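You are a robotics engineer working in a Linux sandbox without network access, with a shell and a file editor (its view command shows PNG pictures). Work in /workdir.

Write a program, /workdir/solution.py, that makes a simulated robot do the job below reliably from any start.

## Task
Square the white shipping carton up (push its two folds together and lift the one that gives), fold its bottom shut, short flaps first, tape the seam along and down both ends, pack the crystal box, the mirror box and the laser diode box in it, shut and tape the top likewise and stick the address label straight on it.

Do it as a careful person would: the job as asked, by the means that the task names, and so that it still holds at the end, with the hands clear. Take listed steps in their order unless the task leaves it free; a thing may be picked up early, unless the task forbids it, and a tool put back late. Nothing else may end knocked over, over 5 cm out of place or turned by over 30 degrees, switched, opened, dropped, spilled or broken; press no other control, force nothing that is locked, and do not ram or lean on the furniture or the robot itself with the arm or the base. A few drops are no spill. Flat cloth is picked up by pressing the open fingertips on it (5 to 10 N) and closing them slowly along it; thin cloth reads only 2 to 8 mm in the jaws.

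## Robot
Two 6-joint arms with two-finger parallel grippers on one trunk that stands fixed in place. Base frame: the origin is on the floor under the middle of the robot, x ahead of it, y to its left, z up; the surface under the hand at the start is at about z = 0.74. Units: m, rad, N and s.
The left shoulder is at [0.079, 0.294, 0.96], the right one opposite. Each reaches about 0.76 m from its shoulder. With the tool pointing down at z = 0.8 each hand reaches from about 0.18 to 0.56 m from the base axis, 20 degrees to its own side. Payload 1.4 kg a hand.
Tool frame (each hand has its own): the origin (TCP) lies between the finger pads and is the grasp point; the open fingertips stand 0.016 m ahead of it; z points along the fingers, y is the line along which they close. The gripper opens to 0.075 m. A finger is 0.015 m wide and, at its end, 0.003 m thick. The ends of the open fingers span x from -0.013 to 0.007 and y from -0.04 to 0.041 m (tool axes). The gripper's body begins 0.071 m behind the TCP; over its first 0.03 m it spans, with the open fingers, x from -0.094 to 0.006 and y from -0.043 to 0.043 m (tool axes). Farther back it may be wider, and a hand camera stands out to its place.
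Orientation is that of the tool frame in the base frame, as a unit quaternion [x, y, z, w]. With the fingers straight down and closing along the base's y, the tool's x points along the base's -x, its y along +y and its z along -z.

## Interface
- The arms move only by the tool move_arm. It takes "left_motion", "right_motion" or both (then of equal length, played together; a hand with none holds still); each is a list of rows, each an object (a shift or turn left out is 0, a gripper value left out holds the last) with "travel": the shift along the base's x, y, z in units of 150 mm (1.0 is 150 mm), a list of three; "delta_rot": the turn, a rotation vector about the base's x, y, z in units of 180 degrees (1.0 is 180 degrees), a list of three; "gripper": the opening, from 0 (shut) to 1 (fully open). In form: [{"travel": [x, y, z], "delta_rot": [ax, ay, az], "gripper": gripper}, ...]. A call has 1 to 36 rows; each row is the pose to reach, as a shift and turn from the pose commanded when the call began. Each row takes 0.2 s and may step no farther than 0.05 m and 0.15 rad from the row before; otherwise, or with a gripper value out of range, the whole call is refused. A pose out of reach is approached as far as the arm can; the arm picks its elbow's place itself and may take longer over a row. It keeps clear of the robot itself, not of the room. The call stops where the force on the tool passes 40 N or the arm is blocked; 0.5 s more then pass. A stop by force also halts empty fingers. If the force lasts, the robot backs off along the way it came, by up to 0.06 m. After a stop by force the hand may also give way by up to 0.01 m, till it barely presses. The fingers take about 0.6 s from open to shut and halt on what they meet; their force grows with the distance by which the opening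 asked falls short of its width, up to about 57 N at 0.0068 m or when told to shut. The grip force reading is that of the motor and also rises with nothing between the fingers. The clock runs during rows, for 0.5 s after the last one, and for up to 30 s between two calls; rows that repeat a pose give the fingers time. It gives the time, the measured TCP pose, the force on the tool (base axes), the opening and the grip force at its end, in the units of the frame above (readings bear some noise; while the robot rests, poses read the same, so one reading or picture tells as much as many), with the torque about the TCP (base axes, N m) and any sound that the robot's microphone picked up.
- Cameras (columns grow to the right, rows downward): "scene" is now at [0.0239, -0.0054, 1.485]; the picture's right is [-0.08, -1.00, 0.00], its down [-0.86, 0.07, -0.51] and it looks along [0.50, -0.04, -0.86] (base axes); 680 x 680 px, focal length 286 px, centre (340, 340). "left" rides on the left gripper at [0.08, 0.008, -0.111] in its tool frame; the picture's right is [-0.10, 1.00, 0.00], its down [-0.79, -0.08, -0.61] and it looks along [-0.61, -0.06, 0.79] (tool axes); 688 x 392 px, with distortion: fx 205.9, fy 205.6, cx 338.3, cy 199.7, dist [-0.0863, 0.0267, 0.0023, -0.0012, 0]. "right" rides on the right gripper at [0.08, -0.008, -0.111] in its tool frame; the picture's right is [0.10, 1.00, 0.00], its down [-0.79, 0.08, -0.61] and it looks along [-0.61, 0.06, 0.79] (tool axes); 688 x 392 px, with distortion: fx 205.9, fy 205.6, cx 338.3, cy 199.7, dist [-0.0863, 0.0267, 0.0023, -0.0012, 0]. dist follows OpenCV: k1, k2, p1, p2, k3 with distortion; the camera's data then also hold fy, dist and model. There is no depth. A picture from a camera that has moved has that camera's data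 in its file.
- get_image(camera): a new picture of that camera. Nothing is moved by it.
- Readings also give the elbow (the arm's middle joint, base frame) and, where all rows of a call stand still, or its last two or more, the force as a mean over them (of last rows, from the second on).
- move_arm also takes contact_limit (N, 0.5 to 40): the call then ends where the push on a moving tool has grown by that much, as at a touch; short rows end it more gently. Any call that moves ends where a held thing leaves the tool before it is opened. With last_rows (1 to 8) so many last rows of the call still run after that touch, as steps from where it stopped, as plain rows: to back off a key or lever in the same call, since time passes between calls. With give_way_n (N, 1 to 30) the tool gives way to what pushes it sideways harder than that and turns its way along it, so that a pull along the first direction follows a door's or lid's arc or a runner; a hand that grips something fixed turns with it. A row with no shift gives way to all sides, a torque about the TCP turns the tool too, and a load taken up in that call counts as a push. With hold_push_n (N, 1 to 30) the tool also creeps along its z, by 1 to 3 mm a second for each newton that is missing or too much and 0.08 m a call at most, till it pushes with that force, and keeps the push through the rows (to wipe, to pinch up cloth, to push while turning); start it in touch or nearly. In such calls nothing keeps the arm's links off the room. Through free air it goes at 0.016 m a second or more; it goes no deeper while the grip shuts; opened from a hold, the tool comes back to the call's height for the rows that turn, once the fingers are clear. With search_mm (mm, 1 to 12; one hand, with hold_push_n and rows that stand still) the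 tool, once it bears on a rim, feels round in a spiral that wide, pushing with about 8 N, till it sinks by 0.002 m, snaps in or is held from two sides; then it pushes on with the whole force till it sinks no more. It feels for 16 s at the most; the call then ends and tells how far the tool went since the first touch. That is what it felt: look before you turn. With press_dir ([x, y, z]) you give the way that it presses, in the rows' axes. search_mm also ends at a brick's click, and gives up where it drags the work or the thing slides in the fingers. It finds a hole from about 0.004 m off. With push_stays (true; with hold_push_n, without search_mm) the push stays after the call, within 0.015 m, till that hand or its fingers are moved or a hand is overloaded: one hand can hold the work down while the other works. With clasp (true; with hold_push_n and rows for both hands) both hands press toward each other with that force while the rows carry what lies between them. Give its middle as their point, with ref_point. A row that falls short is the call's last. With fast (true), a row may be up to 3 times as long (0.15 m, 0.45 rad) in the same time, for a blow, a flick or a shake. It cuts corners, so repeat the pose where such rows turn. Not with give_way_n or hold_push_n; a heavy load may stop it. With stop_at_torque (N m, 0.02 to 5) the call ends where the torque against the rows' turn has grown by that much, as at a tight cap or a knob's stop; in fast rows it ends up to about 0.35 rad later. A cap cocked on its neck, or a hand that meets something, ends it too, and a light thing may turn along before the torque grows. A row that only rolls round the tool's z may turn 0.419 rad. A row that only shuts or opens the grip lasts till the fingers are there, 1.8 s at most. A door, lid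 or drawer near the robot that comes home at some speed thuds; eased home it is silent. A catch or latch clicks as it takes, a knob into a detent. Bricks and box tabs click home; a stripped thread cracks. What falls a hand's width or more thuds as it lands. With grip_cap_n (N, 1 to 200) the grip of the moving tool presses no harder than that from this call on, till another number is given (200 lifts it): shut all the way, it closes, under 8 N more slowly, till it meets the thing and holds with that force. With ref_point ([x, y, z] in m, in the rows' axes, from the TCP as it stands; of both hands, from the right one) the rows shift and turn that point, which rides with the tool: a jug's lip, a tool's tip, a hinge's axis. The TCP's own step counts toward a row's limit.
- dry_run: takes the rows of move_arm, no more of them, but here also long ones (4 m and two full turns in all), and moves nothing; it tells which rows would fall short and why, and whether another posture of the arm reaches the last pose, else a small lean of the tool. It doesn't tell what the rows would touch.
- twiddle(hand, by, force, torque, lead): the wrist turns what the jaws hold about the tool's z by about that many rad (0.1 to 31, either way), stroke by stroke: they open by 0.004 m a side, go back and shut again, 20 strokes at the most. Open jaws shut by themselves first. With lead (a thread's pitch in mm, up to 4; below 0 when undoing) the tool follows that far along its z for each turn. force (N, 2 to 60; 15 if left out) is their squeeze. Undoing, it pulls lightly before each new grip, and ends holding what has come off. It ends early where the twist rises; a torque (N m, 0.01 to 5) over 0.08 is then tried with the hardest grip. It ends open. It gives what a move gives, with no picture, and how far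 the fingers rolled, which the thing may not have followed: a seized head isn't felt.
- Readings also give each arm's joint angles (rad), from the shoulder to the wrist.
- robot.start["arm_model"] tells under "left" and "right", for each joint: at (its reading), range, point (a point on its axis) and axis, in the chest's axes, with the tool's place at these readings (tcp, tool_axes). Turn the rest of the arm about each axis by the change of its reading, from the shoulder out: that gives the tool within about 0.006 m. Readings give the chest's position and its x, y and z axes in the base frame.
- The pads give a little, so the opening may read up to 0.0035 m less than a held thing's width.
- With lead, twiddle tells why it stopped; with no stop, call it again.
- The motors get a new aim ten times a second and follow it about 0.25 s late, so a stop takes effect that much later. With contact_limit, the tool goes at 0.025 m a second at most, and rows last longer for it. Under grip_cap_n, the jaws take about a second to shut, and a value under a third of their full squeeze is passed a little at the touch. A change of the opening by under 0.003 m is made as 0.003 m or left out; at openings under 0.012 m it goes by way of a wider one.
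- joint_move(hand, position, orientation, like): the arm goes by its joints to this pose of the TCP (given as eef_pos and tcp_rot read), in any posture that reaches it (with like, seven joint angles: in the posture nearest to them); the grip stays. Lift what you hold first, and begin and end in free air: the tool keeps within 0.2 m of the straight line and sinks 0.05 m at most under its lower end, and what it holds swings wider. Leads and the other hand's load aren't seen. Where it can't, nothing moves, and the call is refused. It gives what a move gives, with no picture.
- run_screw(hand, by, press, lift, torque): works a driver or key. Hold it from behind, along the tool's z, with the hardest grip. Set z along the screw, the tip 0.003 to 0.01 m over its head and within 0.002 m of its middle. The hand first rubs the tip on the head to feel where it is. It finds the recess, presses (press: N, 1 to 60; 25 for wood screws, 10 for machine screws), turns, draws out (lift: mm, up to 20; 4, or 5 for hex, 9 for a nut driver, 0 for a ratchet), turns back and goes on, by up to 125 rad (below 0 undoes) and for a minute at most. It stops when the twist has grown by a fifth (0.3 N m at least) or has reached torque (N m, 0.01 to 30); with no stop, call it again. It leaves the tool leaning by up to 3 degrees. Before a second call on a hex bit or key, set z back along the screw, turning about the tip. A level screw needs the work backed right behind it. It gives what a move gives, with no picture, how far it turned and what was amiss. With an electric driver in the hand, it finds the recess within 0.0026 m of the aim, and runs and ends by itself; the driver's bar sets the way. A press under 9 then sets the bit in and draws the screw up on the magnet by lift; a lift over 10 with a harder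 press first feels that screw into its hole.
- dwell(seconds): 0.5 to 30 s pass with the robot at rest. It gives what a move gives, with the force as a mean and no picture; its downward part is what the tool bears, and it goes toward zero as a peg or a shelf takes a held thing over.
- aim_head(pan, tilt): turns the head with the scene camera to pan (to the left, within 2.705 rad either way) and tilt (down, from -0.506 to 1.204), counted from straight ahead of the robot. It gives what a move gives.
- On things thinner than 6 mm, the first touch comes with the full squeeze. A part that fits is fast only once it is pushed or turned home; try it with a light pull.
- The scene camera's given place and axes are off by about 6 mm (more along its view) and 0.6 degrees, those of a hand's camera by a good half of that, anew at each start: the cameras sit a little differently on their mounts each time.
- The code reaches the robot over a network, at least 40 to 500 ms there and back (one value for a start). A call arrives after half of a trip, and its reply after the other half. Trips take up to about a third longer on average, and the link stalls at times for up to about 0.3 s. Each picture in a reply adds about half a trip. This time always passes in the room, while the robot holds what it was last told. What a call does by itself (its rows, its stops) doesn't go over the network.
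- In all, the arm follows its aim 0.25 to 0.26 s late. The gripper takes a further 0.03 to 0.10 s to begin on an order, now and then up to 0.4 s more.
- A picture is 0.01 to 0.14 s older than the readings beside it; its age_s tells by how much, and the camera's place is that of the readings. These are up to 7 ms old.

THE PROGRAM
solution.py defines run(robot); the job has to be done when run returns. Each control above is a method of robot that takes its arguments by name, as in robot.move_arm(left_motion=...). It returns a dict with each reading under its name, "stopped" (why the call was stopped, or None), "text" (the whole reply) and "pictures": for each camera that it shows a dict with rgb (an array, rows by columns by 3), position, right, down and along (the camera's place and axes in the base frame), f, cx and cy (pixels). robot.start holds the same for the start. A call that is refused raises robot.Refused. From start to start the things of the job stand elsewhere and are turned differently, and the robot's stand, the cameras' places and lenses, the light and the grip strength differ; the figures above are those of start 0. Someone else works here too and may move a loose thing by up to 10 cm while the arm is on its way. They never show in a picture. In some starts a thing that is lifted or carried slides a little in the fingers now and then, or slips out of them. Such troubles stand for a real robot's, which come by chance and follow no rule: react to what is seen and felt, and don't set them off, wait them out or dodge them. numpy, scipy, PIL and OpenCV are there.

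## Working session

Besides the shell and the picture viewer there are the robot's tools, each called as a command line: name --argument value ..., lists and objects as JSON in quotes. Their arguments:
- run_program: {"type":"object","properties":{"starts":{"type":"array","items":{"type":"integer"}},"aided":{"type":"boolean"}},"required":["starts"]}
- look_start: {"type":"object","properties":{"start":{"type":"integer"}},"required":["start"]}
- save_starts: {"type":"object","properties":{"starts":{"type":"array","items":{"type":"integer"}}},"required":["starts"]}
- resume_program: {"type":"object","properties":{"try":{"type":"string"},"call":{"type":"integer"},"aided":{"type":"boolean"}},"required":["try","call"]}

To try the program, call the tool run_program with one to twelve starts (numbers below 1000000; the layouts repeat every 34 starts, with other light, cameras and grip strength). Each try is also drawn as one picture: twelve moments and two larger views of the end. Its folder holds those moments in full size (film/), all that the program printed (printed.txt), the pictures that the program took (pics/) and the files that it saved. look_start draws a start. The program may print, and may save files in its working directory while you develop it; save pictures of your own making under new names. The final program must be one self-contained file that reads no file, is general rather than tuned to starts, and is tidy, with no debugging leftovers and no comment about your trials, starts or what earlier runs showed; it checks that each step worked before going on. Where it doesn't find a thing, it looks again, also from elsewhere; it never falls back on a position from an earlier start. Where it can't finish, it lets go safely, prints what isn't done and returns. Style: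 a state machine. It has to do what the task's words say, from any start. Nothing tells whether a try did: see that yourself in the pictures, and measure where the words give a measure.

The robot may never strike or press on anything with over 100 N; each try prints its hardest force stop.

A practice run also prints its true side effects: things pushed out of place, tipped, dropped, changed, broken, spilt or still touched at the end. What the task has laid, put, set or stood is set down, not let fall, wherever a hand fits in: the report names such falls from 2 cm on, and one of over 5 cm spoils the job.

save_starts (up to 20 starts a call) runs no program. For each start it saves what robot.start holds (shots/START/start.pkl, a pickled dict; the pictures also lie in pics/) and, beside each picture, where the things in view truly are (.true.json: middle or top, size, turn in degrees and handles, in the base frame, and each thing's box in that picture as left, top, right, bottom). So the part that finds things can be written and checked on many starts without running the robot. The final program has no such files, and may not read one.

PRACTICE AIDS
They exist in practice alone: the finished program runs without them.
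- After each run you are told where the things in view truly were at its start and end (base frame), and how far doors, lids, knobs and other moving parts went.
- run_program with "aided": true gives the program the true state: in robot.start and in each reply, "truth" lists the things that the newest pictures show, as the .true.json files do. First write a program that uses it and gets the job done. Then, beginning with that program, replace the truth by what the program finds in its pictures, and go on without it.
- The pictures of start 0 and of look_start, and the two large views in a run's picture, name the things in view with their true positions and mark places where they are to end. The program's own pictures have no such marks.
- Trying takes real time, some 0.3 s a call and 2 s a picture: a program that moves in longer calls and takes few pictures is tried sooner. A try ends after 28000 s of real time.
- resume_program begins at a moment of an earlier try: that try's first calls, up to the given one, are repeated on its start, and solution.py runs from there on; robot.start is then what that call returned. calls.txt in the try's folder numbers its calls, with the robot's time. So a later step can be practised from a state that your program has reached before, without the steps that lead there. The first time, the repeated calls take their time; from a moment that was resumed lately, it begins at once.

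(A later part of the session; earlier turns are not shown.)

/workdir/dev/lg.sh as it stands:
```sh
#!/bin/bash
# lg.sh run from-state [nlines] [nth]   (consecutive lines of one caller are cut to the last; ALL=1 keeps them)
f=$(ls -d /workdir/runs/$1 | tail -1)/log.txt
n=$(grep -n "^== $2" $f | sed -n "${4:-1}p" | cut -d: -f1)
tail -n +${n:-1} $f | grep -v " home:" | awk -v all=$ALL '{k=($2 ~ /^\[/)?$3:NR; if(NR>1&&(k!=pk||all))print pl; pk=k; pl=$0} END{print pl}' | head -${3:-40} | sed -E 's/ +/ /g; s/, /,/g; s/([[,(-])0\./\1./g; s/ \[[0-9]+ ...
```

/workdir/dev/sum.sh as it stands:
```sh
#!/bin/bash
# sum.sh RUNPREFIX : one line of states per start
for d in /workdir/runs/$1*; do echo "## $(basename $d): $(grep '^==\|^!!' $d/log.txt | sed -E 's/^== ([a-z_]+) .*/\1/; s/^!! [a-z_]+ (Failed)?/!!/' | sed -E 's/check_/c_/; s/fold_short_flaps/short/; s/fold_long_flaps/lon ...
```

run_program --starts '[55,56,57,59,61,62]' --aided true

```text
start 55: the program ran to its end; ended at 1439 s after 714 calls; force stops 0; side effects: none; picture: runs/127_start55/film.png
truly, at the start (base frame, m): white shipping carton middle [0.335, -0.019, 0.742], turned -62.0 degrees; crystal box middle [0.458, 0.381, 0.757], turned -109.0 degrees; white shipping carton inside top [0.295, -0.04, 0.818], turned -62.0 degrees; mirror box middle [0.347, 0.241, 0.757], turned -78.0 degrees; laser diode box middle [0.242, 0.257, 0.755], turned -59.0 degrees; address label middle [0.441, 0.209, 0.815], turned -92.0 degrees; white shipping carton left bottom flap middle [0.243, -0.028, 0.748], turned to 0.0 degrees (shut 90.0, open 0.0); white shipping carton front bottom flap middle [0.256, -0.061, 0.742], turned to 0.0 degrees (shut 90.0, open 0.0); white shipping carton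 left wall middle [0.318, 0.012, 0.748], turned to 2.0 degrees (shut 90.0, open 0.0); white shipping carton back bottom flap middle [0.326, -0.193, 0.751], turned to 0.0 degrees (shut 90.0, open 0.0); white shipping carton left top flap middle [0.393, 0.051, 0.748], turned to 0.0 degrees (shut 90.0, open 0.0); white shipping carton back wall middle [0.405, -0.152, 0.751], turned to 178.0 degrees (shut 90.0, open 0.0); white shipping carton front top flap middle [0.413, 0.022, 0.742], turned to 0.0 degrees (shut 90.0, open 0.0); label feeder middle [0.467, 0.208, 0.777], turned -92.0 degrees; white shipping carton back top flap middle [0.483, -0.11, 0.751], turned to 0.0 degrees (shut 90.0, open 0.0); leaflet middle [0.676, -0.007, 0.873], turned -92.0 degrees
truly, at the end (base frame, m): white shipping carton middle [0.512, -0.143, 0.792], turned -94.0 degrees; address label middle [0.458, -0.147, 0.845], turned 177.0 degrees; red tape gun middle [0.407, -0.43, 0.769], turned -3.0 degrees; label feeder middle [0.467, 0.208, 0.777], turned -92.0 degrees; white shipping carton right wall middle [0.427, -0.248, 0.792], turned to 90.4 degrees (shut 90.0, open 0.0); white shipping carton right top flap middle [0.43, -0.21, 0.839], turned to 89.8 degrees (shut 90.0, open 0.0); white shipping carton back top flap middle [0.397, -0.133, 0.843], turned to 90.1 degrees (shut 90.0, open 0.0); white shipping carton back wall middle [0.359, -0.13, 0.792], turned to 89.6 degrees (shut 90.0, open 0.0)
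truly, parts that move: white shipping carton left bottom flap turns from 90 (shut) to 0 (open) degrees: 0 at the start, -1.1 to 90 on the way, 89.7 at the end; white shipping carton front bottom flap turns from 90 (shut) to 0 (open) degrees: 0 at the start, -8.7 to 90.3 on the way, 90 at the end; white shipping carton left wall turns from 90 (shut) to 0 (open) degrees: 2 at the start, 2 to 135 on the way, 90.4 at the end; white shipping carton back bottom flap turns from 90 (shut) to 0 (open) degrees: 0 at the start, -21.1 to 90.3 on the way, 90 at the end; white shipping carton left top flap turns from 90 (shut) to 0 (open) degrees: 0 at the start, 0 to 98.6 on the way, 89.8 at the end; white shipping carton back wall turns from 90 (shut) to 0 (open) degrees: 178 at the start, 45 to 178 on the way, 89.6 at the end; white shipping carton front top flap turns from 90 (shut) to 0 (open) degrees: 0 at the start, -11.3 to 90.3 on the way, 90.1 at the end; white shipping carton back top flap turns from 90 (shut) to 0 (open) degrees: 0 at the start, -31.9 to 90.3 on the way, 90.1 at the end
fold_long_flaps: the arm was stopped (left hand out of reach, approached as far as the arm can)
The job is at its end.

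start 56: the program ran to its end; ended at 1549 s after 664 calls; force stops 0; side effects: none; picture: runs/127_start56/film.png
truly, at the start (base frame, m): crystal box middle [0.335, 0.057, 0.757], turned 5.0 degrees; white shipping carton inside top [0.421, -0.138, 0.818], turned -104.0 degrees; mirror box middle [0.465, 0.055, 0.757], turned 162.0 degrees; laser diode box middle [0.395, 0.178, 0.755], turned -122.0 degrees; address label middle [0.544, 0.237, 0.815], turned -89.0 degrees; white shipping carton left bottom flap middle [0.391, -0.094, 0.748], turned to 0.0 degrees (shut 90.0, open 0.0); white shipping carton front bottom flap middle [0.378, -0.127, 0.742], turned to 0.0 degrees (shut 90.0, open 0.0); white shipping carton back bottom flap middle [0.342, -0.272, 0.751], turned to 0.0 degrees (shut 90.0, open 0.0); white shipping carton left wall middle [0.473, -0.114, 0.748], turned to 2.0 degrees (shut 90.0, open 0.0); white shipping carton back wall middle [0.428, -0.294, 0.751], turned to 178.0 degrees (shut 90.0, open 0.0); white shipping carton left top flap middle [0.555, -0.135, 0.748], turned to 0.0 degrees (shut 90.0, open 0.0); white shipping carton front top flap middle [0.551, -0.17, 0.742], turned to 0.0 degrees (shut 90.0, open 0.0); label feeder middle [0.57, 0.238, 0.777], turned -89.0 degrees; white shipping carton back top flap middle [0.514, -0.315, 0.751], turned to 0.0 degrees (shut 90.0, open 0.0)
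truly, at the end (base frame, m): white shipping carton middle [0.515, -0.144, 0.792], turned -96.0 degrees; address label middle [0.465, -0.143, 0.845], turned 175.0 degrees; white shipping carton right wall middle [0.427, -0.247, 0.792], turned to 89.7 degrees (shut 90.0, open 0.0); white shipping carton right top flap middle [0.431, -0.209, 0.839], turned to 89.8 degrees (shut 90.0, open 0.0); label feeder middle [0.57, 0.238, 0.777], turned -89.0 degrees; white shipping carton back top flap middle [0.4, -0.132, 0.843], turned to 90.1 degrees (shut 90.0, open 0.0); red tape gun middle [0.561, -0.458, 0.769], turned 16.0 degrees; white shipping carton back wall middle [0.362, -0.128, 0.792], turned to 90.3 degrees (shut 90.0, open 0.0); white shipping carton left wall middle [0.45, -0.025, 0.792], turned to 89.7 degrees (shut 90.0, open 0.0)
truly, parts that move: white shipping carton left bottom flap turns from 90 (shut) to 0 (open) degrees: 0 at the start, -0.1 to 97.6 on the way, 89.7 at the end; white shipping carton front bottom flap turns from 90 (shut) to 0 (open) degrees: 0 at the start, -1.4 to 90.3 on the way, 90 at the end; white shipping carton back bottom flap turns from 90 (shut) to 0 (open) degrees: 0 at the start, -21 to 90.3 on the way, 90 at the end; white shipping carton left wall turns from 90 (shut) to 0 (open) degrees: 2 at the start, 2 to 135 on the way, 89.7 at the end; white shipping carton back wall turns from 90 (shut) to 0 (open) degrees: 178 at the start, 45 to 178 on the way, 90.3 at the end; white shipping carton left top flap turns from 90 (shut) to 0 (open) degrees: 0 at the start, -1.3 to 100.4 on the way, 89.8 at the end; white shipping carton front top flap turns from 90 (shut) to 0 (open) degrees: 0 at the start, -11.3 to 90.3 on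 the way, 90.1 at the end; white shipping carton back top flap turns from 90 (shut) to 0 (open) degrees: 0 at the start, -20.5 to 90.3 on the way, 90.1 at the end
The job is at its end.

start 57: the program ran to its end; ended at 1420 s after 680 calls; force stops 0; side effects: none; picture: runs/127_start57/film.png
truly, at the start (base frame, m): white shipping carton middle [0.395, -0.004, 0.742], turned -113.0 degrees; crystal box middle [0.351, 0.317, 0.757], turned 160.0 degrees; white shipping carton inside top [0.354, 0.013, 0.818], turned -113.0 degrees; mirror box middle [0.438, 0.241, 0.757], turned -12.0 degrees; laser diode box middle [0.276, 0.195, 0.755], turned -55.0 degrees; address label middle [0.53, 0.256, 0.815], turned -91.0 degrees; white shipping carton back bottom flap middle [0.255, -0.108, 0.751], turned to 0.0 degrees (shut 90.0, open 0.0); white shipping carton front bottom flap middle [0.313, 0.03, 0.742], turned to 0.0 degrees (shut 90.0, open 0.0); white shipping carton left bottom flap middle [0.33, 0.061, 0.748], turned to 0.0 degrees (shut 90.0, open 0.0); white shipping carton back wall middle [0.337, -0.142, 0.751], turned to 178.0 degrees (shut 90.0, open 0.0); white shipping carton left wall middle [0.408, 0.028, 0.748], turned to 2.0 degrees (shut 90.0, open 0.0); label feeder middle [0.556, 0.256, 0.777], turned -91.0 degrees; white shipping carton back top flap middle [0.419, -0.177, 0.751], turned to 0.0 degrees (shut 90.0, open 0.0); white shipping carton front top flap middle [0.477, -0.039, 0.742], turned to 0.0 degrees (shut 90.0, open 0.0); white shipping carton left top flap middle [0.487, -0.005, 0.748], turned to 0.0 degrees (shut 90.0, open 0.0); leaflet middle [0.676, -0.064, 0.873], turned -87.0 degrees
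truly, at the end (base frame, m): white shipping carton middle [0.519, -0.148, 0.792], turned -98.0 degrees; crystal box middle [0.401, -0.168, 0.764], turned 168.0 degrees; white shipping carton inside top [0.443, -0.138, 0.748], turned -98.0 degrees; mirror box middle [0.461, -0.078, 0.765], turned 81.0 degrees; laser diode box middle [0.462, -0.146, 0.76], turned -7.0 degrees; address label middle [0.53, 0.256, 0.815], turned -91.0 degrees; white shipping carton right wall middle [0.428, -0.249, 0.792], turned to 89.3 degrees (shut 90.0, open 0.0); white shipping carton right top flap middle [0.433, -0.211, 0.839], turned to 89.9 degrees (shut 90.0, open 0.0); label feeder middle [0.556, 0.256, 0.777], turned -91.0 degrees; red tape gun middle [0.578, -0.42, 0.769], turned 127.0 degrees; white shipping carton back top flap middle [0.404, -0.134, 0.843], turned to 90.2 degrees (shut 90.0, open 0.0); white shipping carton back wall middle [0.366, -0.129, 0.792], turned to 90.7 degrees (shut 90.0, open 0.0)
truly, parts that move: white shipping carton back bottom flap turns from 90 (shut) to 0 (open) degrees: 0 at the start, -21.2 to 90.3 on the way, 90 at the end; white shipping carton front bottom flap turns from 90 (shut) to 0 (open) degrees: 0 at the start, -9.8 to 90.3 on the way, 90 at the end; white shipping carton left bottom flap turns from 90 (shut) to 0 (open) degrees: 0 at the start, -0.8 to 93.9 on the way, 89.7 at the end; white shipping carton back wall turns from 90 (shut) to 0 (open) degrees: 178 at the start, 45 to 178 on the way, 90.7 at the end; white shipping carton left wall turns from 90 (shut) to 0 (open) degrees: 2 at the start, 2 to 135 on the way, 89.3 at the end; white shipping carton back top flap turns from 90 (shut) to 0 (open) degrees: 0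 at the start, -20.2 to 90.3 on the way, 90.2 at the end; white shipping carton front top flap turns from 90 (shut) to 0 (open) degrees: 0 at the start, -11.1 to 90.3 on the way, 90.1 at the end; white shipping carton left top flap turns from 90 (shut) to 0 (open) degrees: 0 at the start, 0 to 98.2 on the way, 89.9 at the end
square_up: the fold did not give
tape: the arm was stopped (stopped in row 1 (right hand): the held thing left the tool; the commanded pose is now the measured one)
tape: the arm was stopped (right hand out of reach, approached as far as the arm can)
tape: the arm was stopped (stopped in row 23 (right hand): the held thing left the tool; the commanded pose is now the measured one)
tape: the right hand cannot reach there
tape: the right hand cannot reach there
tape: the right hand cannot reach there
Not done: tape (top) and all that follows it.

start 59: the program ran to its end; ended at 1399 s after 702 calls; force stops 0; side effects: none; picture: runs/127_start59/film.png
truly, at the start (base frame, m): crystal box middle [0.397, 0.147, 0.757], turned -160.0 degrees; white shipping carton inside top [0.485, -0.056, 0.818], turned -103.0 degrees; mirror box middle [0.549, 0.171, 0.757], turned -31.0 degrees; laser diode box middle [0.5, 0.272, 0.755], turned 18.0 degrees; address label middle [0.686, 0.099, 0.815], turned -83.0 degrees; white shipping carton back bottom flap middle [0.407, -0.191, 0.751], turned to 0.0 degrees (shut 90.0, open 0.0); white shipping carton front bottom flap middle [0.442, -0.046, 0.742], turned to 0.0 degrees (shut 90.0, open 0.0); white shipping carton left bottom flap middle [0.453, -0.012, 0.748], turned to 0.0 degrees (shut 90.0, open 0.0); white shipping carton back wall middle [0.494, -0.212, 0.751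], turned to 178.0 degrees (shut 90.0, open 0.0); white shipping carton left wall middle [0.536, -0.032, 0.748], turned to 2.0 degrees (shut 90.0, open 0.0); white shipping carton back top flap middle [0.58, -0.232, 0.751], turned to 0.0 degrees (shut 90.0, open 0.0); white shipping carton front top flap middle [0.615, -0.086, 0.742], turned to 0.0 degrees (shut 90.0, open 0.0); white shipping carton left top flap middle [0.619, -0.051, 0.748], turned to 0.0 degrees (shut 90.0, open 0.0)
truly, at the end (base frame, m): white shipping carton middle [0.518, -0.145, 0.792], turned -97.0 degrees; address label middle [0.468, -0.143, 0.845], turned 176.0 degrees; white shipping carton right wall middle [0.428, -0.249, 0.792], turned to 89.0 degrees (shut 90.0, open 0.0); white shipping carton right top flap middle [0.432, -0.211, 0.839], turned to 89.8 degrees (shut 90.0, open 0.0); white shipping carton back top flap middle [0.403, -0.134, 0.843], turned to 90.1 degrees (shut 90.0, open 0.0); white shipping carton back wall middle [0.365, -0.13, 0.792], turned to 91.0 degrees (shut 90.0, open 0.0)
truly, parts that move: white shipping carton back bottom flap turns from 90 (shut) to 0 (open) degrees: 0 at the start, -21.5 to 90.3 on the way, 90 at the end; white shipping carton front bottom flap turns from 90 (shut) to 0 (open) degrees: 0 at the start, -6.9 to 90.3 on the way, 90 at the end; white shipping carton left bottom flap turns from 90 (shut) to 0 (open) degrees: 0 at the start, 0 to 94.9 on the way, 89.7 at the end; white shipping carton back wall turns from 90 (shut) to 0 (open) degrees: 178 at the start, 45 to 178 on the way, 91 at the end; white shipping carton left wall turns from 90 (shut) to 0 (open) degrees: 2 at the start, 2 to 135 on the way, 89 at the end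; white shipping carton back top flap turns from 90 (shut) to 0 (open) degrees: 0 at the start, -20.4 to 90.3 on the way, 90.1 at the end; white shipping carton front top flap turns from 90 (shut) to 0 (open) degrees: 0 at the start, -9.8 to 90.3 on the way, 90.1 at the end; white shipping carton left top flap turns from 90 (shut) to 0 (open) degrees: 0 at the start, 0 to 99.2 on the way, 89.8 at the end
pack: the mirror box is not in the fingers
pack: the mirror box is not in the fingers
The job is at its end.

start 61: the program ran to its end; ended at 1438 s after 757 calls; force stops 0; side effects: none; picture: runs/127_start61/film.png
truly, at the start (base frame, m): white shipping carton middle [0.475, -0.085, 0.742], turned -121.0 degrees; crystal box middle [0.447, 0.303, 0.757], turned -175.0 degrees; white shipping carton inside top [0.437, -0.063, 0.818], turned -121.0 degrees; mirror box middle [0.318, 0.203, 0.757], turned 174.0 degrees; laser diode box middle [0.404, 0.111, 0.755], turned 3.0 degrees; address label middle [0.588, 0.117, 0.815], turned -94.0 degrees; white shipping carton back bottom flap middle [0.323, -0.169, 0.751], turned to 0.0 degrees (shut 90.0, open 0.0); white shipping carton right bottom flap middle [0.308, -0.201, 0.744], turned to -0.0 degrees (shut 90.0, open 0.0); white shipping carton front bottom flap middle [0.399, -0.04, 0.742], turned to 0.0 degrees (shut 90.0, open 0.0); white shipping carton back wall middle [0.399, -0.214, 0.751], turned to 178.0 degrees (shut 90.0, open 0.0); white shipping carton left bottom flap middle [0.42, -0.012, 0.748], turned to 0.0 degrees (shut 90.0, open 0.0); label feeder middle [0.614, 0.115, 0.777], turned -94.0 degrees; white shipping carton left wall middle [0.493, -0.055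, 0.748], turned to 2.0 degrees (shut 90.0, open 0.0); white shipping carton back top flap middle [0.476, -0.259, 0.751], turned to 0.0 degrees (shut 90.0, open 0.0); white shipping carton front top flap middle [0.552, -0.13, 0.742], turned to 0.0 degrees (shut 90.0, open 0.0); white shipping carton left top flap middle [0.566, -0.098, 0.748], turned to 0.0 degrees (shut 90.0, open 0.0)
truly, at the end (base frame, m): white shipping carton middle [0.515, -0.145, 0.792], turned -95.0 degrees; address label middle [0.47, -0.139, 0.845], turned 176.0 degrees; white shipping carton right wall middle [0.428, -0.249, 0.792], turned to 90.1 degrees (shut 90.0, open 0.0); white shipping carton right top flap middle [0.432, -0.211, 0.839], turned to 89.8 degrees (shut 90.0, open 0.0); red tape gun middle [0.515, -0.451, 0.769], turned 25.0 degrees; white shipping carton back top flap middle [0.4, -0.133, 0.843], turned to 90.1 degrees (shut 90.0, open 0.0); white shipping carton back wall middle [0.362, -0.13, 0.792], turned to 89.9 degrees (shut 90.0, open 0.0); white shipping carton left wall middle [0.449, -0.026, 0.792], turned to 90.1 degrees (shut 90.0, open 0.0)
truly, parts that move: white shipping carton back bottom flap turns from 90 (shut) to 0 (open) degrees: 0 at the start, -21.6 to 90.3 on the way, 90 at the end; white shipping carton right bottom flap turns from 90 (shut) to 0 (open) degrees: -0 at the start, -0 to 101 on the way, 89.7 at the end; white shipping carton front bottom flap turns from 90 (shut) to 0 (open) degrees: 0 at the start, -0.3 to 90.3 on the way, 90 at the end; white shipping carton back wall turns from 90 (shut) to 0 (open) degrees: 178 at the start, 45 to 178 on the way, 89.9 at the end; white shipping carton left bottom flap turns from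 90 (shut) to 0 (open) degrees: 0 at the start, -0.4 to 96.2 on the way, 89.7 at the end; white shipping carton left wall turns from 90 (shut) to 0 (open) degrees: 2 at the start, 2 to 135 on the way, 90.1 at the end; white shipping carton back top flap turns from 90 (shut) to 0 (open) degrees: 0 at the start, -21.2 to 90.3 on the way, 90.1 at the end; white shipping carton front top flap turns from 90 (shut) to 0 (open) degrees: 0 at the start, -9.7 to 90.3 on the way, 90.1 at the end
tape: the arm was stopped (stopped in row 4 (right hand): the held thing left the tool; the commanded pose is now the measured one)
tape: the arm was stopped (stopped in row 5 (right hand): the held thing left the tool; the commanded pose is now the measured one)
tape: the arm was stopped (stopped in row 5 (right hand): the held thing left the tool; the commanded pose is now the measured one)
return_gun: the arm was stopped (stopped in row 1 (right hand): the held thing left the tool; the commanded pose is now the measured one)
The job is at its end.

start 62: the program ran to its end; ended at 1297 s after 651 calls; force stops 0; side effects: none; picture: runs/127_start62/film.png
truly, at the start (base frame, m): crystal box middle [0.421, 0.22, 0.757], turned -127.0 degrees; white shipping carton inside top [0.506, -0.08, 0.818], turned -109.0 degrees; mirror box middle [0.557, 0.129, 0.757], turned 83.0 degrees; laser diode box middle [0.419, 0.094, 0.755], turned -60.0 degrees; address label middle [0.679, 0.121, 0.815], turned -98.0 degrees; white shipping carton back bottom flap middle [0.416, -0.208, 0.751], turned to 0.0 degrees (shut 90.0, open 0.0); white shipping carton right bottom flap middle [0.408, -0.243, 0.744], turned to -0.0 degrees (shut 90.0, open 0.0); white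 shipping carton front bottom flap middle [0.464, -0.066, 0.742], turned to 0.0 degrees (shut 90.0, open 0.0); white shipping carton left bottom flap middle [0.479, -0.034, 0.748], turned to 0.0 degrees (shut 90.0, open 0.0); white shipping carton back wall middle [0.5, -0.237, 0.751], turned to 178.0 degrees (shut 90.0, open 0.0); white shipping carton left wall middle [0.559, -0.061, 0.748], turned to 2.0 degrees (shut 90.0, open 0.0); white shipping carton back top flap middle [0.584, -0.265, 0.751], turned to 0.0 degrees (shut 90.0, open 0.0); white shipping carton front top flap middle [0.632, -0.123, 0.742], turned to 0.0 degrees (shut 90.0, open 0.0); white shipping carton left top flap middle [0.64, -0.088, 0.748], turned to 0.0 degrees (shut 90.0, open 0.0); label feeder middle [0.704, 0.117, 0.777], turned -98.0 degrees
truly, at the end (base frame, m): white shipping carton middle [0.513, -0.144, 0.792], turned -95.0 degrees; address label middle [0.466, -0.147, 0.845], turned 176.0 degrees; white shipping carton right wall middle [0.426, -0.249, 0.792], turned to 89.7 degrees (shut 90.0, open 0.0); white shipping carton right top flap middle [0.429, -0.211, 0.839], turned to 89.8 degrees (shut 90.0, open 0.0); white shipping carton back top flap middle [0.398, -0.134, 0.843], turned to 90.1 degrees (shut 90.0, open 0.0); white shipping carton back wall middle [0.36, -0.131, 0.792], turned to 90.3 degrees (shut 90.0, open 0.0); white shipping carton left wall middle [0.446, -0.026, 0.792], turned to 89.7 degrees (shut 90.0, open 0.0)
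truly, parts that move: white shipping carton back bottom flap turns from 90 (shut) to 0 (open) degrees: 0 at the start, -21.8 to 90.3 on the way, 90 at the end; white shipping carton right bottom flap turns from 90 (shut) to 0 (open) degrees: -0 at the start, -0 to 101 on the way, 89.7 at the end; white shipping carton front bottom flap turns from 90 (shut) to 0 (open) degrees: 0 at the start, -8.5 to 90.3 on the way, 90 at the end; white shipping carton left bottom flap turns from 90 (shut) to 0 (open) degrees: 0 at the start, -0.3 to 98.4 on the way, 89.7 at the end; white shipping carton back wall turns from 90 (shut) to 0 (open) degrees: 178 at the start, 45 to 178 on the way, 90.3 at the end; white shipping carton left wall turns from 90 (shut) to 0 (open) degrees: 2 at the start, 2 to 135 on the way, 89.7 at the end; white shipping carton back top flap turns from 90 (shut) to 0 (open) degrees: 0 at the start, -20.3 to 90.3 on the way, 90.1 at the end; white shipping carton front top flap turns from 90 (shut) to 0 (open) degrees: 0 at the start, -8.1 to 90.3 on the way, 90.1 at the end
The job is at its end.
```

```bash
cd /workdir && dev/sum.sh 127
```

```text
## 127_start55:  START c_squarex2 stand_up c_standing short long !!('the arm was stopped (left hand out of reach, approached as far as long TAPED TIPPED PACKED short long TAPED FINISHED
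taped 1.00 1.00; taped 1.00 1.00; taped 1.00 1.00; taped 1.00 1.00; askew 1.48 0.00; 
## 127_start56:  survey make_roomx3 turn_gun slide_flatx2 square_up c_square stand_up c_standing short long TAPED TIPPED PACKED short long TAPED FINISHED
taped 1.00 1.00; taped 1.00 1.00; taped 1.00 1.00; taped 1.00 1.00; askew 0.60 0.00; 
## 127_start57:  START !!('the fold did not give') c_square slide_flat square_up c_square stand_up c_standing short long tape c_tape turnx3 tape !!('the arm was stopped (stopped in row 1 (right hand): the held thing c_tape tape c_tape TIPPED PACKED short long tape !!('the arm was stopped (right hand out of reach, approached as far as c_tape turnx3 tape !!('the arm was stopped (stopped in row 23 (right hand): the held thin c_tape tape !!('the right hand cannot reach there') c_tape tape !!('the right hand cannot reach there') c_tape tape !!('the right hand cannot reach there') c_tape
taped 1.00 1.00; taped 0.17 0.00; taped 1.00 1.00; taped 1.00 1.00; taped 0.33 0.00; taped 0.33 0.00; taped 0.33 0.00; taped 0.33 0.00; 
## 127_start59:  survey make_roomx2 turn_gun slide_flatx2 square_up c_square stand_up c_standing short long TAPED TIPPED pack c_packing pack !!('the mirror box is not in the fingers') c_packing pack !!('the mirror box is not in the fingers') c_packing pack c_packing pack c_packing short long TAPED FINISHED
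taped 1.00 1.00; taped 1.00 1.00; taped 1.00 1.00; taped 1.00 1.00; askew 2.06 0.00; 
## 127_start61:  survey make_roomx2 turn_gun slide_flatx2 square_up c_square stand_up c_standing short long TAPED TIPPED PACKED short long tape c_tape turnx3 tape !!('the arm was stopped (stopped in row 4 (right hand): the held thing c_tape tape !!('the arm was stopped (stopped in row 5 (right hand): the held thing c_tape tape !!('the arm was stopped (stopped in row 5 (right hand): the held thing c_tape tape c_tape return_gun !!('the arm was stopped (stopped in row 1 (right hand): the held thing FINISHED
taped 1.00 1.00; taped 1.00 1.00; taped 1.00 1.00; taped 0.33 0.00; taped 0.33 0.00; taped 0.33 0.00; taped 1.00 1.00; askew 0.88 0.00; 
## 127_start62:  survey make_roomx2 turn_gun slide_flatx2 square_up c_square stand_up c_standing short long TAPED TIPPED PACKED short long TAPED FINISHED
taped 1.00 1.00; taped 1.00 1.00; taped 1.00 1.00; taped 1.00 1.00; askew 1.10 0.00; 
```

```bash
cd /workdir && grep -n "^== tape\|^!!" runs/127_start61/log.txt | cut -c1-120; ALL=1 dev/lg.sh '127_start61' 'tape top' 60 2 | grep -v ODD | cut -c1-150
```

```text
178:== tape bottom call 180 t 324 | C[0.339, -0.078, 0.866] y-91 t90 w89 bab=52 leb=87 rib=88 frb=40
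277:== tape bottom call 252 t 470 | C[0.496, -0.094, 0.866] y88 t90 w89 bab=90 leb=90 rib=90 frb=90
538:== tape top call 480 t 904 | C[0.352, -0.137, 0.792] y90 t90 w90 bat=50 let=87 rit=87 frt=39
637:== tape top call 552 t 1049 | C[0.515, -0.147, 0.792] y-95 t90 w90 bat=90 let=90 rit=90 frt=90
650:!! tape Failed('the arm was stopped (stopped in row 4 (right hand): the held thing left the tool; the commanded pose
664:== tape top call 577 t 1092 | C[0.515, -0.147, 0.792] y-95 t90 w90 bat=90 let=90 rit=90 frt=90
678:!! tape Failed('the arm was stopped (stopped in row 5 (right hand): the held thing left the tool; the commanded pose
692:== tape top call 603 t 1135 | C[0.515, -0.147, 0.792] y-95 t90 w90 bat=90 let=90 rit=90 frt=90
706:!! tape Failed('the arm was stopped (stopped in row 5 (right hand): the held thing left the tool; the commanded pose
720:== tape top call 629 t 1178 | C[0.515, -0.147, 0.792] y-95 t90 w90 bat=90 let=90 rit=90 frt=90
818:!! return_gun Failed('the arm was stopped (stopped in row 1 (right hand): the held thing left the tool; the commande
== tape top call 552 t 1049 | C[.515,-.147,.792] y-95 t90 w90 bat=90 let=90 rit=90 frt=90
 ? find_gun ('(.386,-.472,253.8)',True) T(.591,-.154,-5.0)
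 ? find_carton 0.103 shut False ('(.438,-.137,-5.2)',90.0) T(.591,-.154,-5.0)
 555 :1390 l e[1,3,0] F[0,-1,0] g60 | C[.515,-.147,.792] y-95 t90 w90 bat=90 let=90 rit=90 frt=90
 556 :1391 l e[1,11,-8] F[0,-2,-8] g60 | C[.515,-.147,.792] y-95 t90 w90 bat=90 let=90 rit=90 frt=90
 ? find_gun ('(.386,-.472,253.8)',True) T(.591,-.154,-5.0)
 558 :842 r e[-1,1,2] F[0,-1,-1] g75 | C[.515,-.147,.792] y-95 t90 w90 bat=90 let=90 rit=90 frt=90
 559 :843 r e[1,0,4] F[0,-1,-2] g75 | C[.515,-.147,.792] y-95 t90 w90 bat=90 let=90 rit=90 frt=90
 ? refine (.384,-.477,252.8) T(.591,-.154,-5.0)
 561 :848 r e[2,0,2] F[0,-1,-1] g52 | C[.515,-.147,.792] y-95 t90 w90 bat=90 let=90 rit=90 frt=90
 562 :849 r e[1,1,1] F[0,-1,-1] g22 | C[.515,-.147,.792] y-95 t90 w90 bat=90 let=90 rit=90 frt=90
 ? find_carton 0.103 shut False ('(.438,-.137,-5.3)',90.0) T(.591,-.154,-5.0)
 564 :1459 r e[0,0,0] F[0,0,0] g0 H[47,-10,70] gf40 stopped in row 4 (right hand): the held thing left the tool; the commanded pose is now the measure
!! tape Failed('the arm was stopped (stopped in row 4 (right hand): the held thing left the tool; the commanded pose is now the measured one)')
 565 :870 r e[0,0,0] F[0,0,0] g0 H[47,-10,70] gf41 | C[.515,-.147,.792] y-95 t90 w90 bat=90 let=90 rit=90 frt=90
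 566 :873 r e[0,0,0] F[0,0,0] g12 | C[.515,-.147,.792] y-95 t90 w90 bat=90 let=90 rit=90 frt=90
 567 :875 r e[-2,-1,-3] F[0,1,1] g12 | C[.515,-.147,.792] y-95 t90 w90 bat=90 let=90 rit=90 frt=90
 569 :870 l e[1,0,0] F[0,0,0] g60 | C[.515,-.147,.792] y-95 t90 w90 bat=90 let=90 rit=90 frt=90
 570 :873 l e[1,1,-2] F[0,0,0] g72 | C[.515,-.147,.792] y-95 t90 w90 bat=90 let=90 rit=90 frt=90
 571 :875 l e[0,1,-9] F[0,1,2] g72 | C[.515,-.147,.792] y-95 t90 w90 bat=90 let=90 rit=90 frt=90
== check_tape top call 572 t 1083 | C[.515,-.147,.792] y-95 t90 w90 bat=90 let=90 rit=90 frt=90
 ? find_carton 0.103 loose False ('(.439,-.138,-5.4)',90.0) T(.591,-.154,-5.0)
 575 :1481 r e[0,-4,2] F[0,1,-1] g75 | C[.515,-.147,.792] y-95 t90 w90 bat=90 let=90 rit=90 frt=90
 taped 0.3333333432674408 0.0
== tape top call 577 t 1092 | C[.515,-.147,.792] y-95 t90 w90 bat=90 let=90 rit=90 frt=90
 ? find_gun ('(.386,-.473,251.0)',True) T(.591,-.154,-5.0)
 ? find_carton 0.103 shut False ('(.438,-.137,-5.2)',90.0) T(.591,-.154,-5.0)
 580 :1390 l e[0,4,-5] F[0,0,1] g60 | C[.515,-.147,.792] y-95 t90 w90 bat=90 let=90 rit=90 frt=90
 581 :1391 l e[0,10,-8] F[0,-2,-8] g60 | C[.515,-.147,.792] y-95 t90 w90 bat=90 let=90 rit=90 frt=90
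 ? find_gun ('(.386,-.473,251.1)',True) T(.591,-.154,-5.0)
 583 :842 r e[-2,0,1] F[0,0,-1] g75 | C[.515,-.147,.792] y-95 t90 w90 bat=90 let=90 rit=90 frt=90
 584 :843 r e[0,-1,2] F[0,0,-1] g75 | C[.515,-.147,.792] y-95 t90 w90 bat=90 let=90 rit=90 frt=90
 ? refine (.384,-.477,250.2) T(.591,-.154,-5.0)
 586 :848 r e[2,-1,2] F[0,0,-1] g52 | C[.515,-.147,.792] y-95 t90 w90 bat=90 let=90 rit=90 frt=90
 587 :849 r e[1,0,2] F[0,0,-1] g22 | C[.515,-.147,.792] y-95 t90 w90 bat=90 let=90 rit=90 frt=90
 ? find_carton 0.103 shut False ('(.438,-.137,-5.2)',90.0) T(.591,-.154,-5.0)
 589 :1459 r e[-5,-2,0] F[0,-1,5] g22 H[81,-18,31] gf54 | C[.515,-.147,.792] y-95 t90 w90 bat=90 let=90 rit=90 frt=90
 590 :1461 r e[0,0,0] F[0,0,0] g0 stopped in row 5 (right hand): the held thing left the tool; the commanded pose is now the measured one | C[.515,-.1
!! tape Failed('the arm was stopped (stopped in row 5 (right hand): the held thing left the tool; the commanded pose is now the measured one)')
 591 :870 r e[0,0,0] F[0,0,0] g0 | C[.515,-.147,.792] y-95 t90 w90 bat=90 let=90 rit=90 frt=90
 592 :873 r e[0,0,0] F[0,0,0] g12 | C[.515,-.147,.792] y-95 t90 w90 bat=90 let=90 rit=90 frt=90
 593 :875 r e[-1,-2,-2] F[0,1,1] g12 m7 | C[.515,-.147,.792] y-95 t90 w90 bat=90 let=90 rit=90 frt=90
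 595 :870 l e[1,2,0] F[0,0,0] g60 | C[.515,-.147,.792] y-95 t90 w90 bat=90 let=90 rit=90 frt=90
 596 :873 l e[1,2,-3] F[0,0,0] g72 | C[.515,-.147,.792] y-95 t90 w90 bat=90 let=90 rit=90 frt=90
 597 :875 l e[0,1,-10] F[0,1,2] g72 | C[.515,-.147,.792] y-95 t90 w90 bat=90 let=90 rit=90 frt=90
== check_tape top call 598 t 1126 | C[.515,-.147,.792] y-95 t90 w90 bat=90 let=90 rit=90 frt=90
 ? find_carton 0.103 loose False ('(.439,-.138,-5.3)',90.0) T(.591,-.154,-5.0)
 601 :1481 r e[0,-1,3] F[0,0,-2] g75 | C[.515,-.147,.792] y-95 t90 w90 bat=90 let=90 rit=90 frt=90
 taped 0.3333333432674408 0.0
== tape top call 603 t 1135 | C[.515,-.147,.792] y-95 t90 w90 bat=90 let=90 rit=90 frt=90
 ? find_gun ('(.369,-.464,253.1)',True) T(.591,-.154,-5.0)
 ? find_carton 0.103 shut False ('(.438,-.137,-5.2)',90.0) T(.591,-.154,-5.0)
 606 :1390 l e[1,2,-2] F[0,0,0] g60 | C[.515,-.147,.792] y-95 t90 w90 bat=90 let=90 rit=90 frt=90
 607 :1391 l e[2,10,-7] F[0,-2,-8] g60 | C[.515,-.147,.792] y-95 t90 w90 bat=90 let=90 rit=90 frt=90
 ? find_gun ('(.369,-.464,253.1)',True) T(.591,-.154,-5.0)
 609 :842 r e[0,0,2] F[0,0,-1] g75 | C[.515,-.147,.792] y-95 t90 w90 bat=90 let=90 rit=90 frt=90
 610 :843 r e[2,1,3] F[0,-1,-2] g75 | C[.515,-.147,.792] y-95 t90 w90 bat=90 let=90 rit=90 frt=90
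 ? refine (.367,-.468,253.0) T(.591,-.154,-5.0)
 612 :848 r e[1,1,2] F[0,-1,-2] g52 | C[.515,-.147,.792] y-95 t90 w90 bat=90 let=90 rit=90 frt=90
 613 :849 r e[0,1,1] F[0,0,-1] g22 | C[.515,-.147,.792] y-95 t90 w90 bat=90 let=90 rit=90 frt=90
```

```bash
cd /workdir && for r in 57 61; do echo "## $r"; grep -B3 -h "^!! \(tape\|return_gun\)" runs/127_start$r/log.txt | grep -v "ODD\|find_\|^--" | sed 's/| C.*//; s/; the commanded.*//' | cut -c1-190 | grep -v "^!!"; done; grep -h "OOR" runs/127_start5[57]/log.txt | cut -c1-250; ls runs/127_start57 runs/127_start57/film | head -30
```

```text
## 57
  289 [613] tape:1459 r e[-5,-11,8] a5 F[0,1,4] g24 m38 H[61,-13,66] gf0   
  290 [614] tape:1461 r e[0,0,0] a0 F[0,0,0] g0 m38 H[54,-7,78] gf40  stopped in row 1 (right hand): the held thing left the tool
  583 [1230] let_go:861<put_back:883 r e[0,0,0] a0 F[0,0,0] g44 m37   
   OOR right row 1 (row 1: the arm can't take that pose from this posture; short by 0.0 m and 0.087 rad) [([0.39, -0.477, 0.783], [-0.2, 0.74, 0.0, 1.8, 0.7, 2.01, -1.42])]
  621 [1315] tape:1459 r e[-6,-1,-1] a2 F[0,-1,5] g22 m33 H[84,-16,31] gf54   
  622 [1321] tape:1461 r e[0,0,0] a0 F[0,0,0] g0 m51 thud stopped in row 23 (right hand): the held thing left the tool
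== tape top call 635 t 1347 
== tape top call 650 t 1371 
== tape top call 665 t 1395 
## 61
  562 [1065] take:849<take_gun:1106 r e[1,1,1] a0 F[0,-1,-1] g22 m32   
  564 [1068] tape:1459 r e[0,0,0] a0 F[0,0,0] g0 m32 H[47,-10,70] gf40  stopped in row 4 (right hand): the held thing left the tool
  589 [1109] tape:1459 r e[-5,-2,0] a2 F[0,-1,5] g22 m34 H[81,-18,31] gf54   
  590 [1111] tape:1461 r e[0,0,0] a0 F[0,0,0] g0 m32  stopped in row 5 (right hand): the held thing left the tool
  615 [1152] tape:1459 r e[-4,-4,0] a2 F[0,0,6] g22 m32 H[81,-20,28] gf54   
  616 [1154] tape:1461 r e[0,0,0] a0 F[0,0,0] g0 m29  stopped in row 5 (right hand): the held thing left the tool
  700 [1292] take:849<take_gun:1106 r e[0,0,3] a0 F[0,0,-2] g22 m36   
  701 [1294] lay_gun:1115<return_gun:1584 r e[-1,-6,-1] a2 F[0,-1,4] g27 m36 H[-60,15,60] gf0   
  702 [1295] lay_gun:1116<return_gun:1584 r e[0,0,0] a0 F[0,0,0] g0 m37 H[-50,5,63] gf41  stopped in row 1 (right hand): the held thing left the tool
   OOR left  row 1 (row 1: the arm can't take that pose from this posture; short by 0.0 m and 0.07 rad) [([0.37, 0.02, 0.967], [0.33, 0.37, 0.0, 2.24, -0.85, 0.28, 0.46])]
   OOR right row 1 (row 1: the arm can't take that pose from this posture; short by 0.0 m and 0.087 rad) [([0.39, -0.477, 0.783], [-0.2, 0.74, 0.0, 1.8, 0.7, 2.01, -1.42])]
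runs/127_start57:
calls.txt
film
film.png
log.txt
memo.pkl
pics
printed.txt
solution.py

runs/127_start57/film:
00_0s.png
01_328s.png
02_641s.png
03_795s.png
04_908s.png
05_1123s.png
06_1277s.png
07_1313s.png
08_1348s.png
09_1371s.png
10_1396s.png
11_1420s.png
```

```bash
cd /workdir && for d in runs/{093,094,096,102,105,111,117,127}_start*; do n=$(grep -c "take:" $d/log.txt); s=$(grep -c "^!!.*held thing" $d/log.txt); f=$(grep -c "^!!.*not in the fingers" $d/log.txt); g=$(grep -o "gf[0-9]*" $d/log.txt | sort | uniq -c | sort -rn | head -1 | awk '{print $2}'); echo -n "$(basename $d | sed s/_start/:/) slips=$s/$f $g; "; done; echo
```

```text
093:0 slips=1/0 gf57; 093:11 slips=0/1 gf56; 093:18 slips=0/0 gf58; 093:4 slips=0/0 gf51; 093:7 slips=0/0 gf56; 093:9 slips=0/0 gf54; 094:18 slips=0/0 gf58; 094:21 slips=0/0 gf54; 094:31 slips=0/0 gf56; 094:4 slips=0/0 gf51; 094:7 slips=0/0 gf56; 094:9 slips=0/0 gf54; 096:21 slips=0/0 gf54; 096:31 slips=0/0 gf56; 096:7 slips=0/0 gf56; 096:9 slips=0/0 gf54; 102:35 slips=1/1 gf52; 102:37 slips=0/0 gf51; 102:39 slips=0/0 gf51; 102:40 slips=0/0 gf57; 102:49 slips=0/0 ; 102:58 slips=0/0 gf53; 105:46 slips=0/0 gf50; 105:48 slips=0/0 gf60; 105:60 slips=1/0 gf56; 105:74 slips=0/0 gf9; 105:83 slips=0/0 gf50; 105:92 slips=0/0 gf53; 111:126 slips=1/0 gf53; 111:42 slips=0/0 gf57; 111:43 slips=0/1 gf54; 111:44 slips=0/0 gf50; 111:47 slips=2/0 gf60; 111:82 slips=0/0 gf60; 117:42 slips=0/0 gf57; 117:43 slips=0/0 gf54; 117:50 slips=0/0 gf50; 117:51 slips=0/1 gf55; 117:53 slips=0/0 gf60; 117:54 slips=0/0 gf54; 127:55 slips=0/0 gf54; 127:56 slips=0/0 gf58; 127:57 slips=2/0 gf53; 127:59 slips=0/2 gf52; 127:61 slips=4/0 gf54; 127:62 slips=0/0 gf50; 
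```

```bash
cd /workdir && grep -B7 -A8 "OOR" runs/127_start57/log.txt | sed 's/| C.*//' | cut -c1-220; echo; grep -B5 -A3 "OOR" runs/127_start55/log.txt | cut -c1-220; sed -n '583,585p' runs/127_start57/calls.txt | cut -c1-300; grep -l OOR runs/*/log.txt | wc -l; grep -h OOR runs/{09,1}*/log.txt | cut -c1-120 | sort | uniq -c | sort -rn | head
```

```text
    roll [   0. -109.  -74.] 5.5 [2. 0. 0.] 15.0 [-12.  -2. -17.] rip
  579 [1216] tape:1470 l e[3,4,-10] a3 F[0,1,-8] g60 m54 LAG56 r e[0,-1,2] a1 F[2,1,2] g22 m26 H[78,-16,26] gf53   
  580 [1218] tape:1471 r e[1,0,2] a1 F[-1,0,3] g22 m49 H[79,-16,23] gf53 snap  
  581 [1225] put_back:879<tape:1472 r e[-3,-5,7] a2 F[0,-1,3] g22 m38 H[78,-15,45] gf54   
  582 [1228] put_back:882<tape:1472 r e[-8,-7,12] a4 F[1,0,-4] g22 m38 H[80,-14,38] gf53   
   ODD {'right hand out of reach, approached as far as the arm can': "row 1 (row 1: the arm can't take that pose from this posture; short by 0.0 m and 0.087 rad)"}
  583 [1230] let_go:861<put_back:883 r e[0,0,0] a0 F[0,0,0] g44 m37   
   OOR right row 1 (row 1: the arm can't take that pose from this posture; short by 0.0 m and 0.087 rad) [([0.39, -0.477, 0.783], [-0.2, 0.74, 0.0, 1.8, 0.7, 2.01, -1.42])]
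!! tape Failed('the arm was stopped (right hand out of reach, approached as far as the arm can)')
  584 [1231] ease_off:870<recover:1658 r e[0,0,0] a0 F[0,0,0] g44 m37   
  585 [1232] ease_off:873<recover:1658 r e[1,0,0] a0 F[0,0,0] g56 m37   
  586 [1235] ease_off:875<recover:1658 r e[6,4,-14] a0 F[-1,1,5] g56 m27   
  587 [1239] home:824<recover:1658 r e[10,4,-12] a0 F[-1,-1,9] g56 m11   
  588 [1240] ease_off:870<recover:1658 l e[0,0,0] a0 F[0,0,0] g60 m53   
  589 [1241] ease_off:873<recover:1658 l e[0,3,-3] a1 F[0,0,0] g73 m53   
  590 [1244] ease_off:875<recover:1658 l e[-17,33,-50] a12 F[2,-2,11] g72 m35 LAG63   

  179 [346] fold_long_flaps:1369 l e[2,-2,0] a1 F[-1,2,-1] g3 m11   | C[0.332, -0.081, 0.866] y-90 t90 w88 bab=90 leb=90 rib=90 frb=69
  180 [347] fold_long_flaps:1369 l e[2,1,-2] a2 F[-2,1,0] g3 m12   | C[0.331, -0.078, 0.866] y-90 t90 w87 bab=90 leb=90 rib=90 frb=56
  181 [348] fold_long_flaps:1369 l e[1,1,-1] a1 F[-2,0,0] g3 m14   | C[0.33, -0.078, 0.866] y-90 t90 w87 bab=90 leb=90 rib=90 frb=39
   ODD {'left hand out of reach, approached as far as the arm can': "row 1 (row 1: the arm can't take that pose from this posture; short by 0.0 m and 0.07 rad)"}
  182 [350] fold_long_flaps:1370 l e[0,0,0] a0 F[0,0,0] g40 m14   | C[0.33, -0.078, 0.866] y-90 t90 w87 bab=90 leb=90 rib=90 frb=35
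   OOR left  row 1 (row 1: the arm can't take that pose from this posture; short by 0.0 m and 0.07 rad) [([0.37, 0.02, 0.967], [0.33, 0.37, 0.0, 2.24, -0.85, 0.28, 0.46])]
!! fold_long_flaps Failed('the arm was stopped (left hand out of reach, approached as far as the arm can)')
  183 [351] ease_off:870<recover:1658 r e[0,0,0] a0 F[0,0,0] g0 m40   | C[0.33, -0.078, 0.866] y-90 t90 w87 bab=90 leb=90 rib=90 frb=35
  184 [353] ease_off:873<recover:1658 r e[1,0,0] a0 F[0,0,0] g12 m40   | C[0.326, -0.077, 0.866] y-90 t90 w87 bab=90 leb=90 rib=90 frb=34 frt=4
583 1229.5 s move_arm
584 1230.6 s move_arm
585 1232.2 s move_arm
4
      1    OOR right row 2 (row 2: joint 4 at its end (1 is at the shoulder); short by 0.006 m and 0.0 rad) [([0.494, -0.013, 0.
      1    OOR right row 1 (row 1: the arm can't take that pose from this posture; short by 0.0 m and 0.087 rad) [([0.39, -0.477
      1    OOR left  row 6 (row 6: the arm would meet the robot's body; short by 0.008 m and 0.0 rad) [([0.23, 0.188, 0.794], [0
      1    OOR left  row 1 (row 1: the arm can't take that pose from this posture; short by 0.0 m and 0.07 rad) [([0.37, 0.02, 0
```

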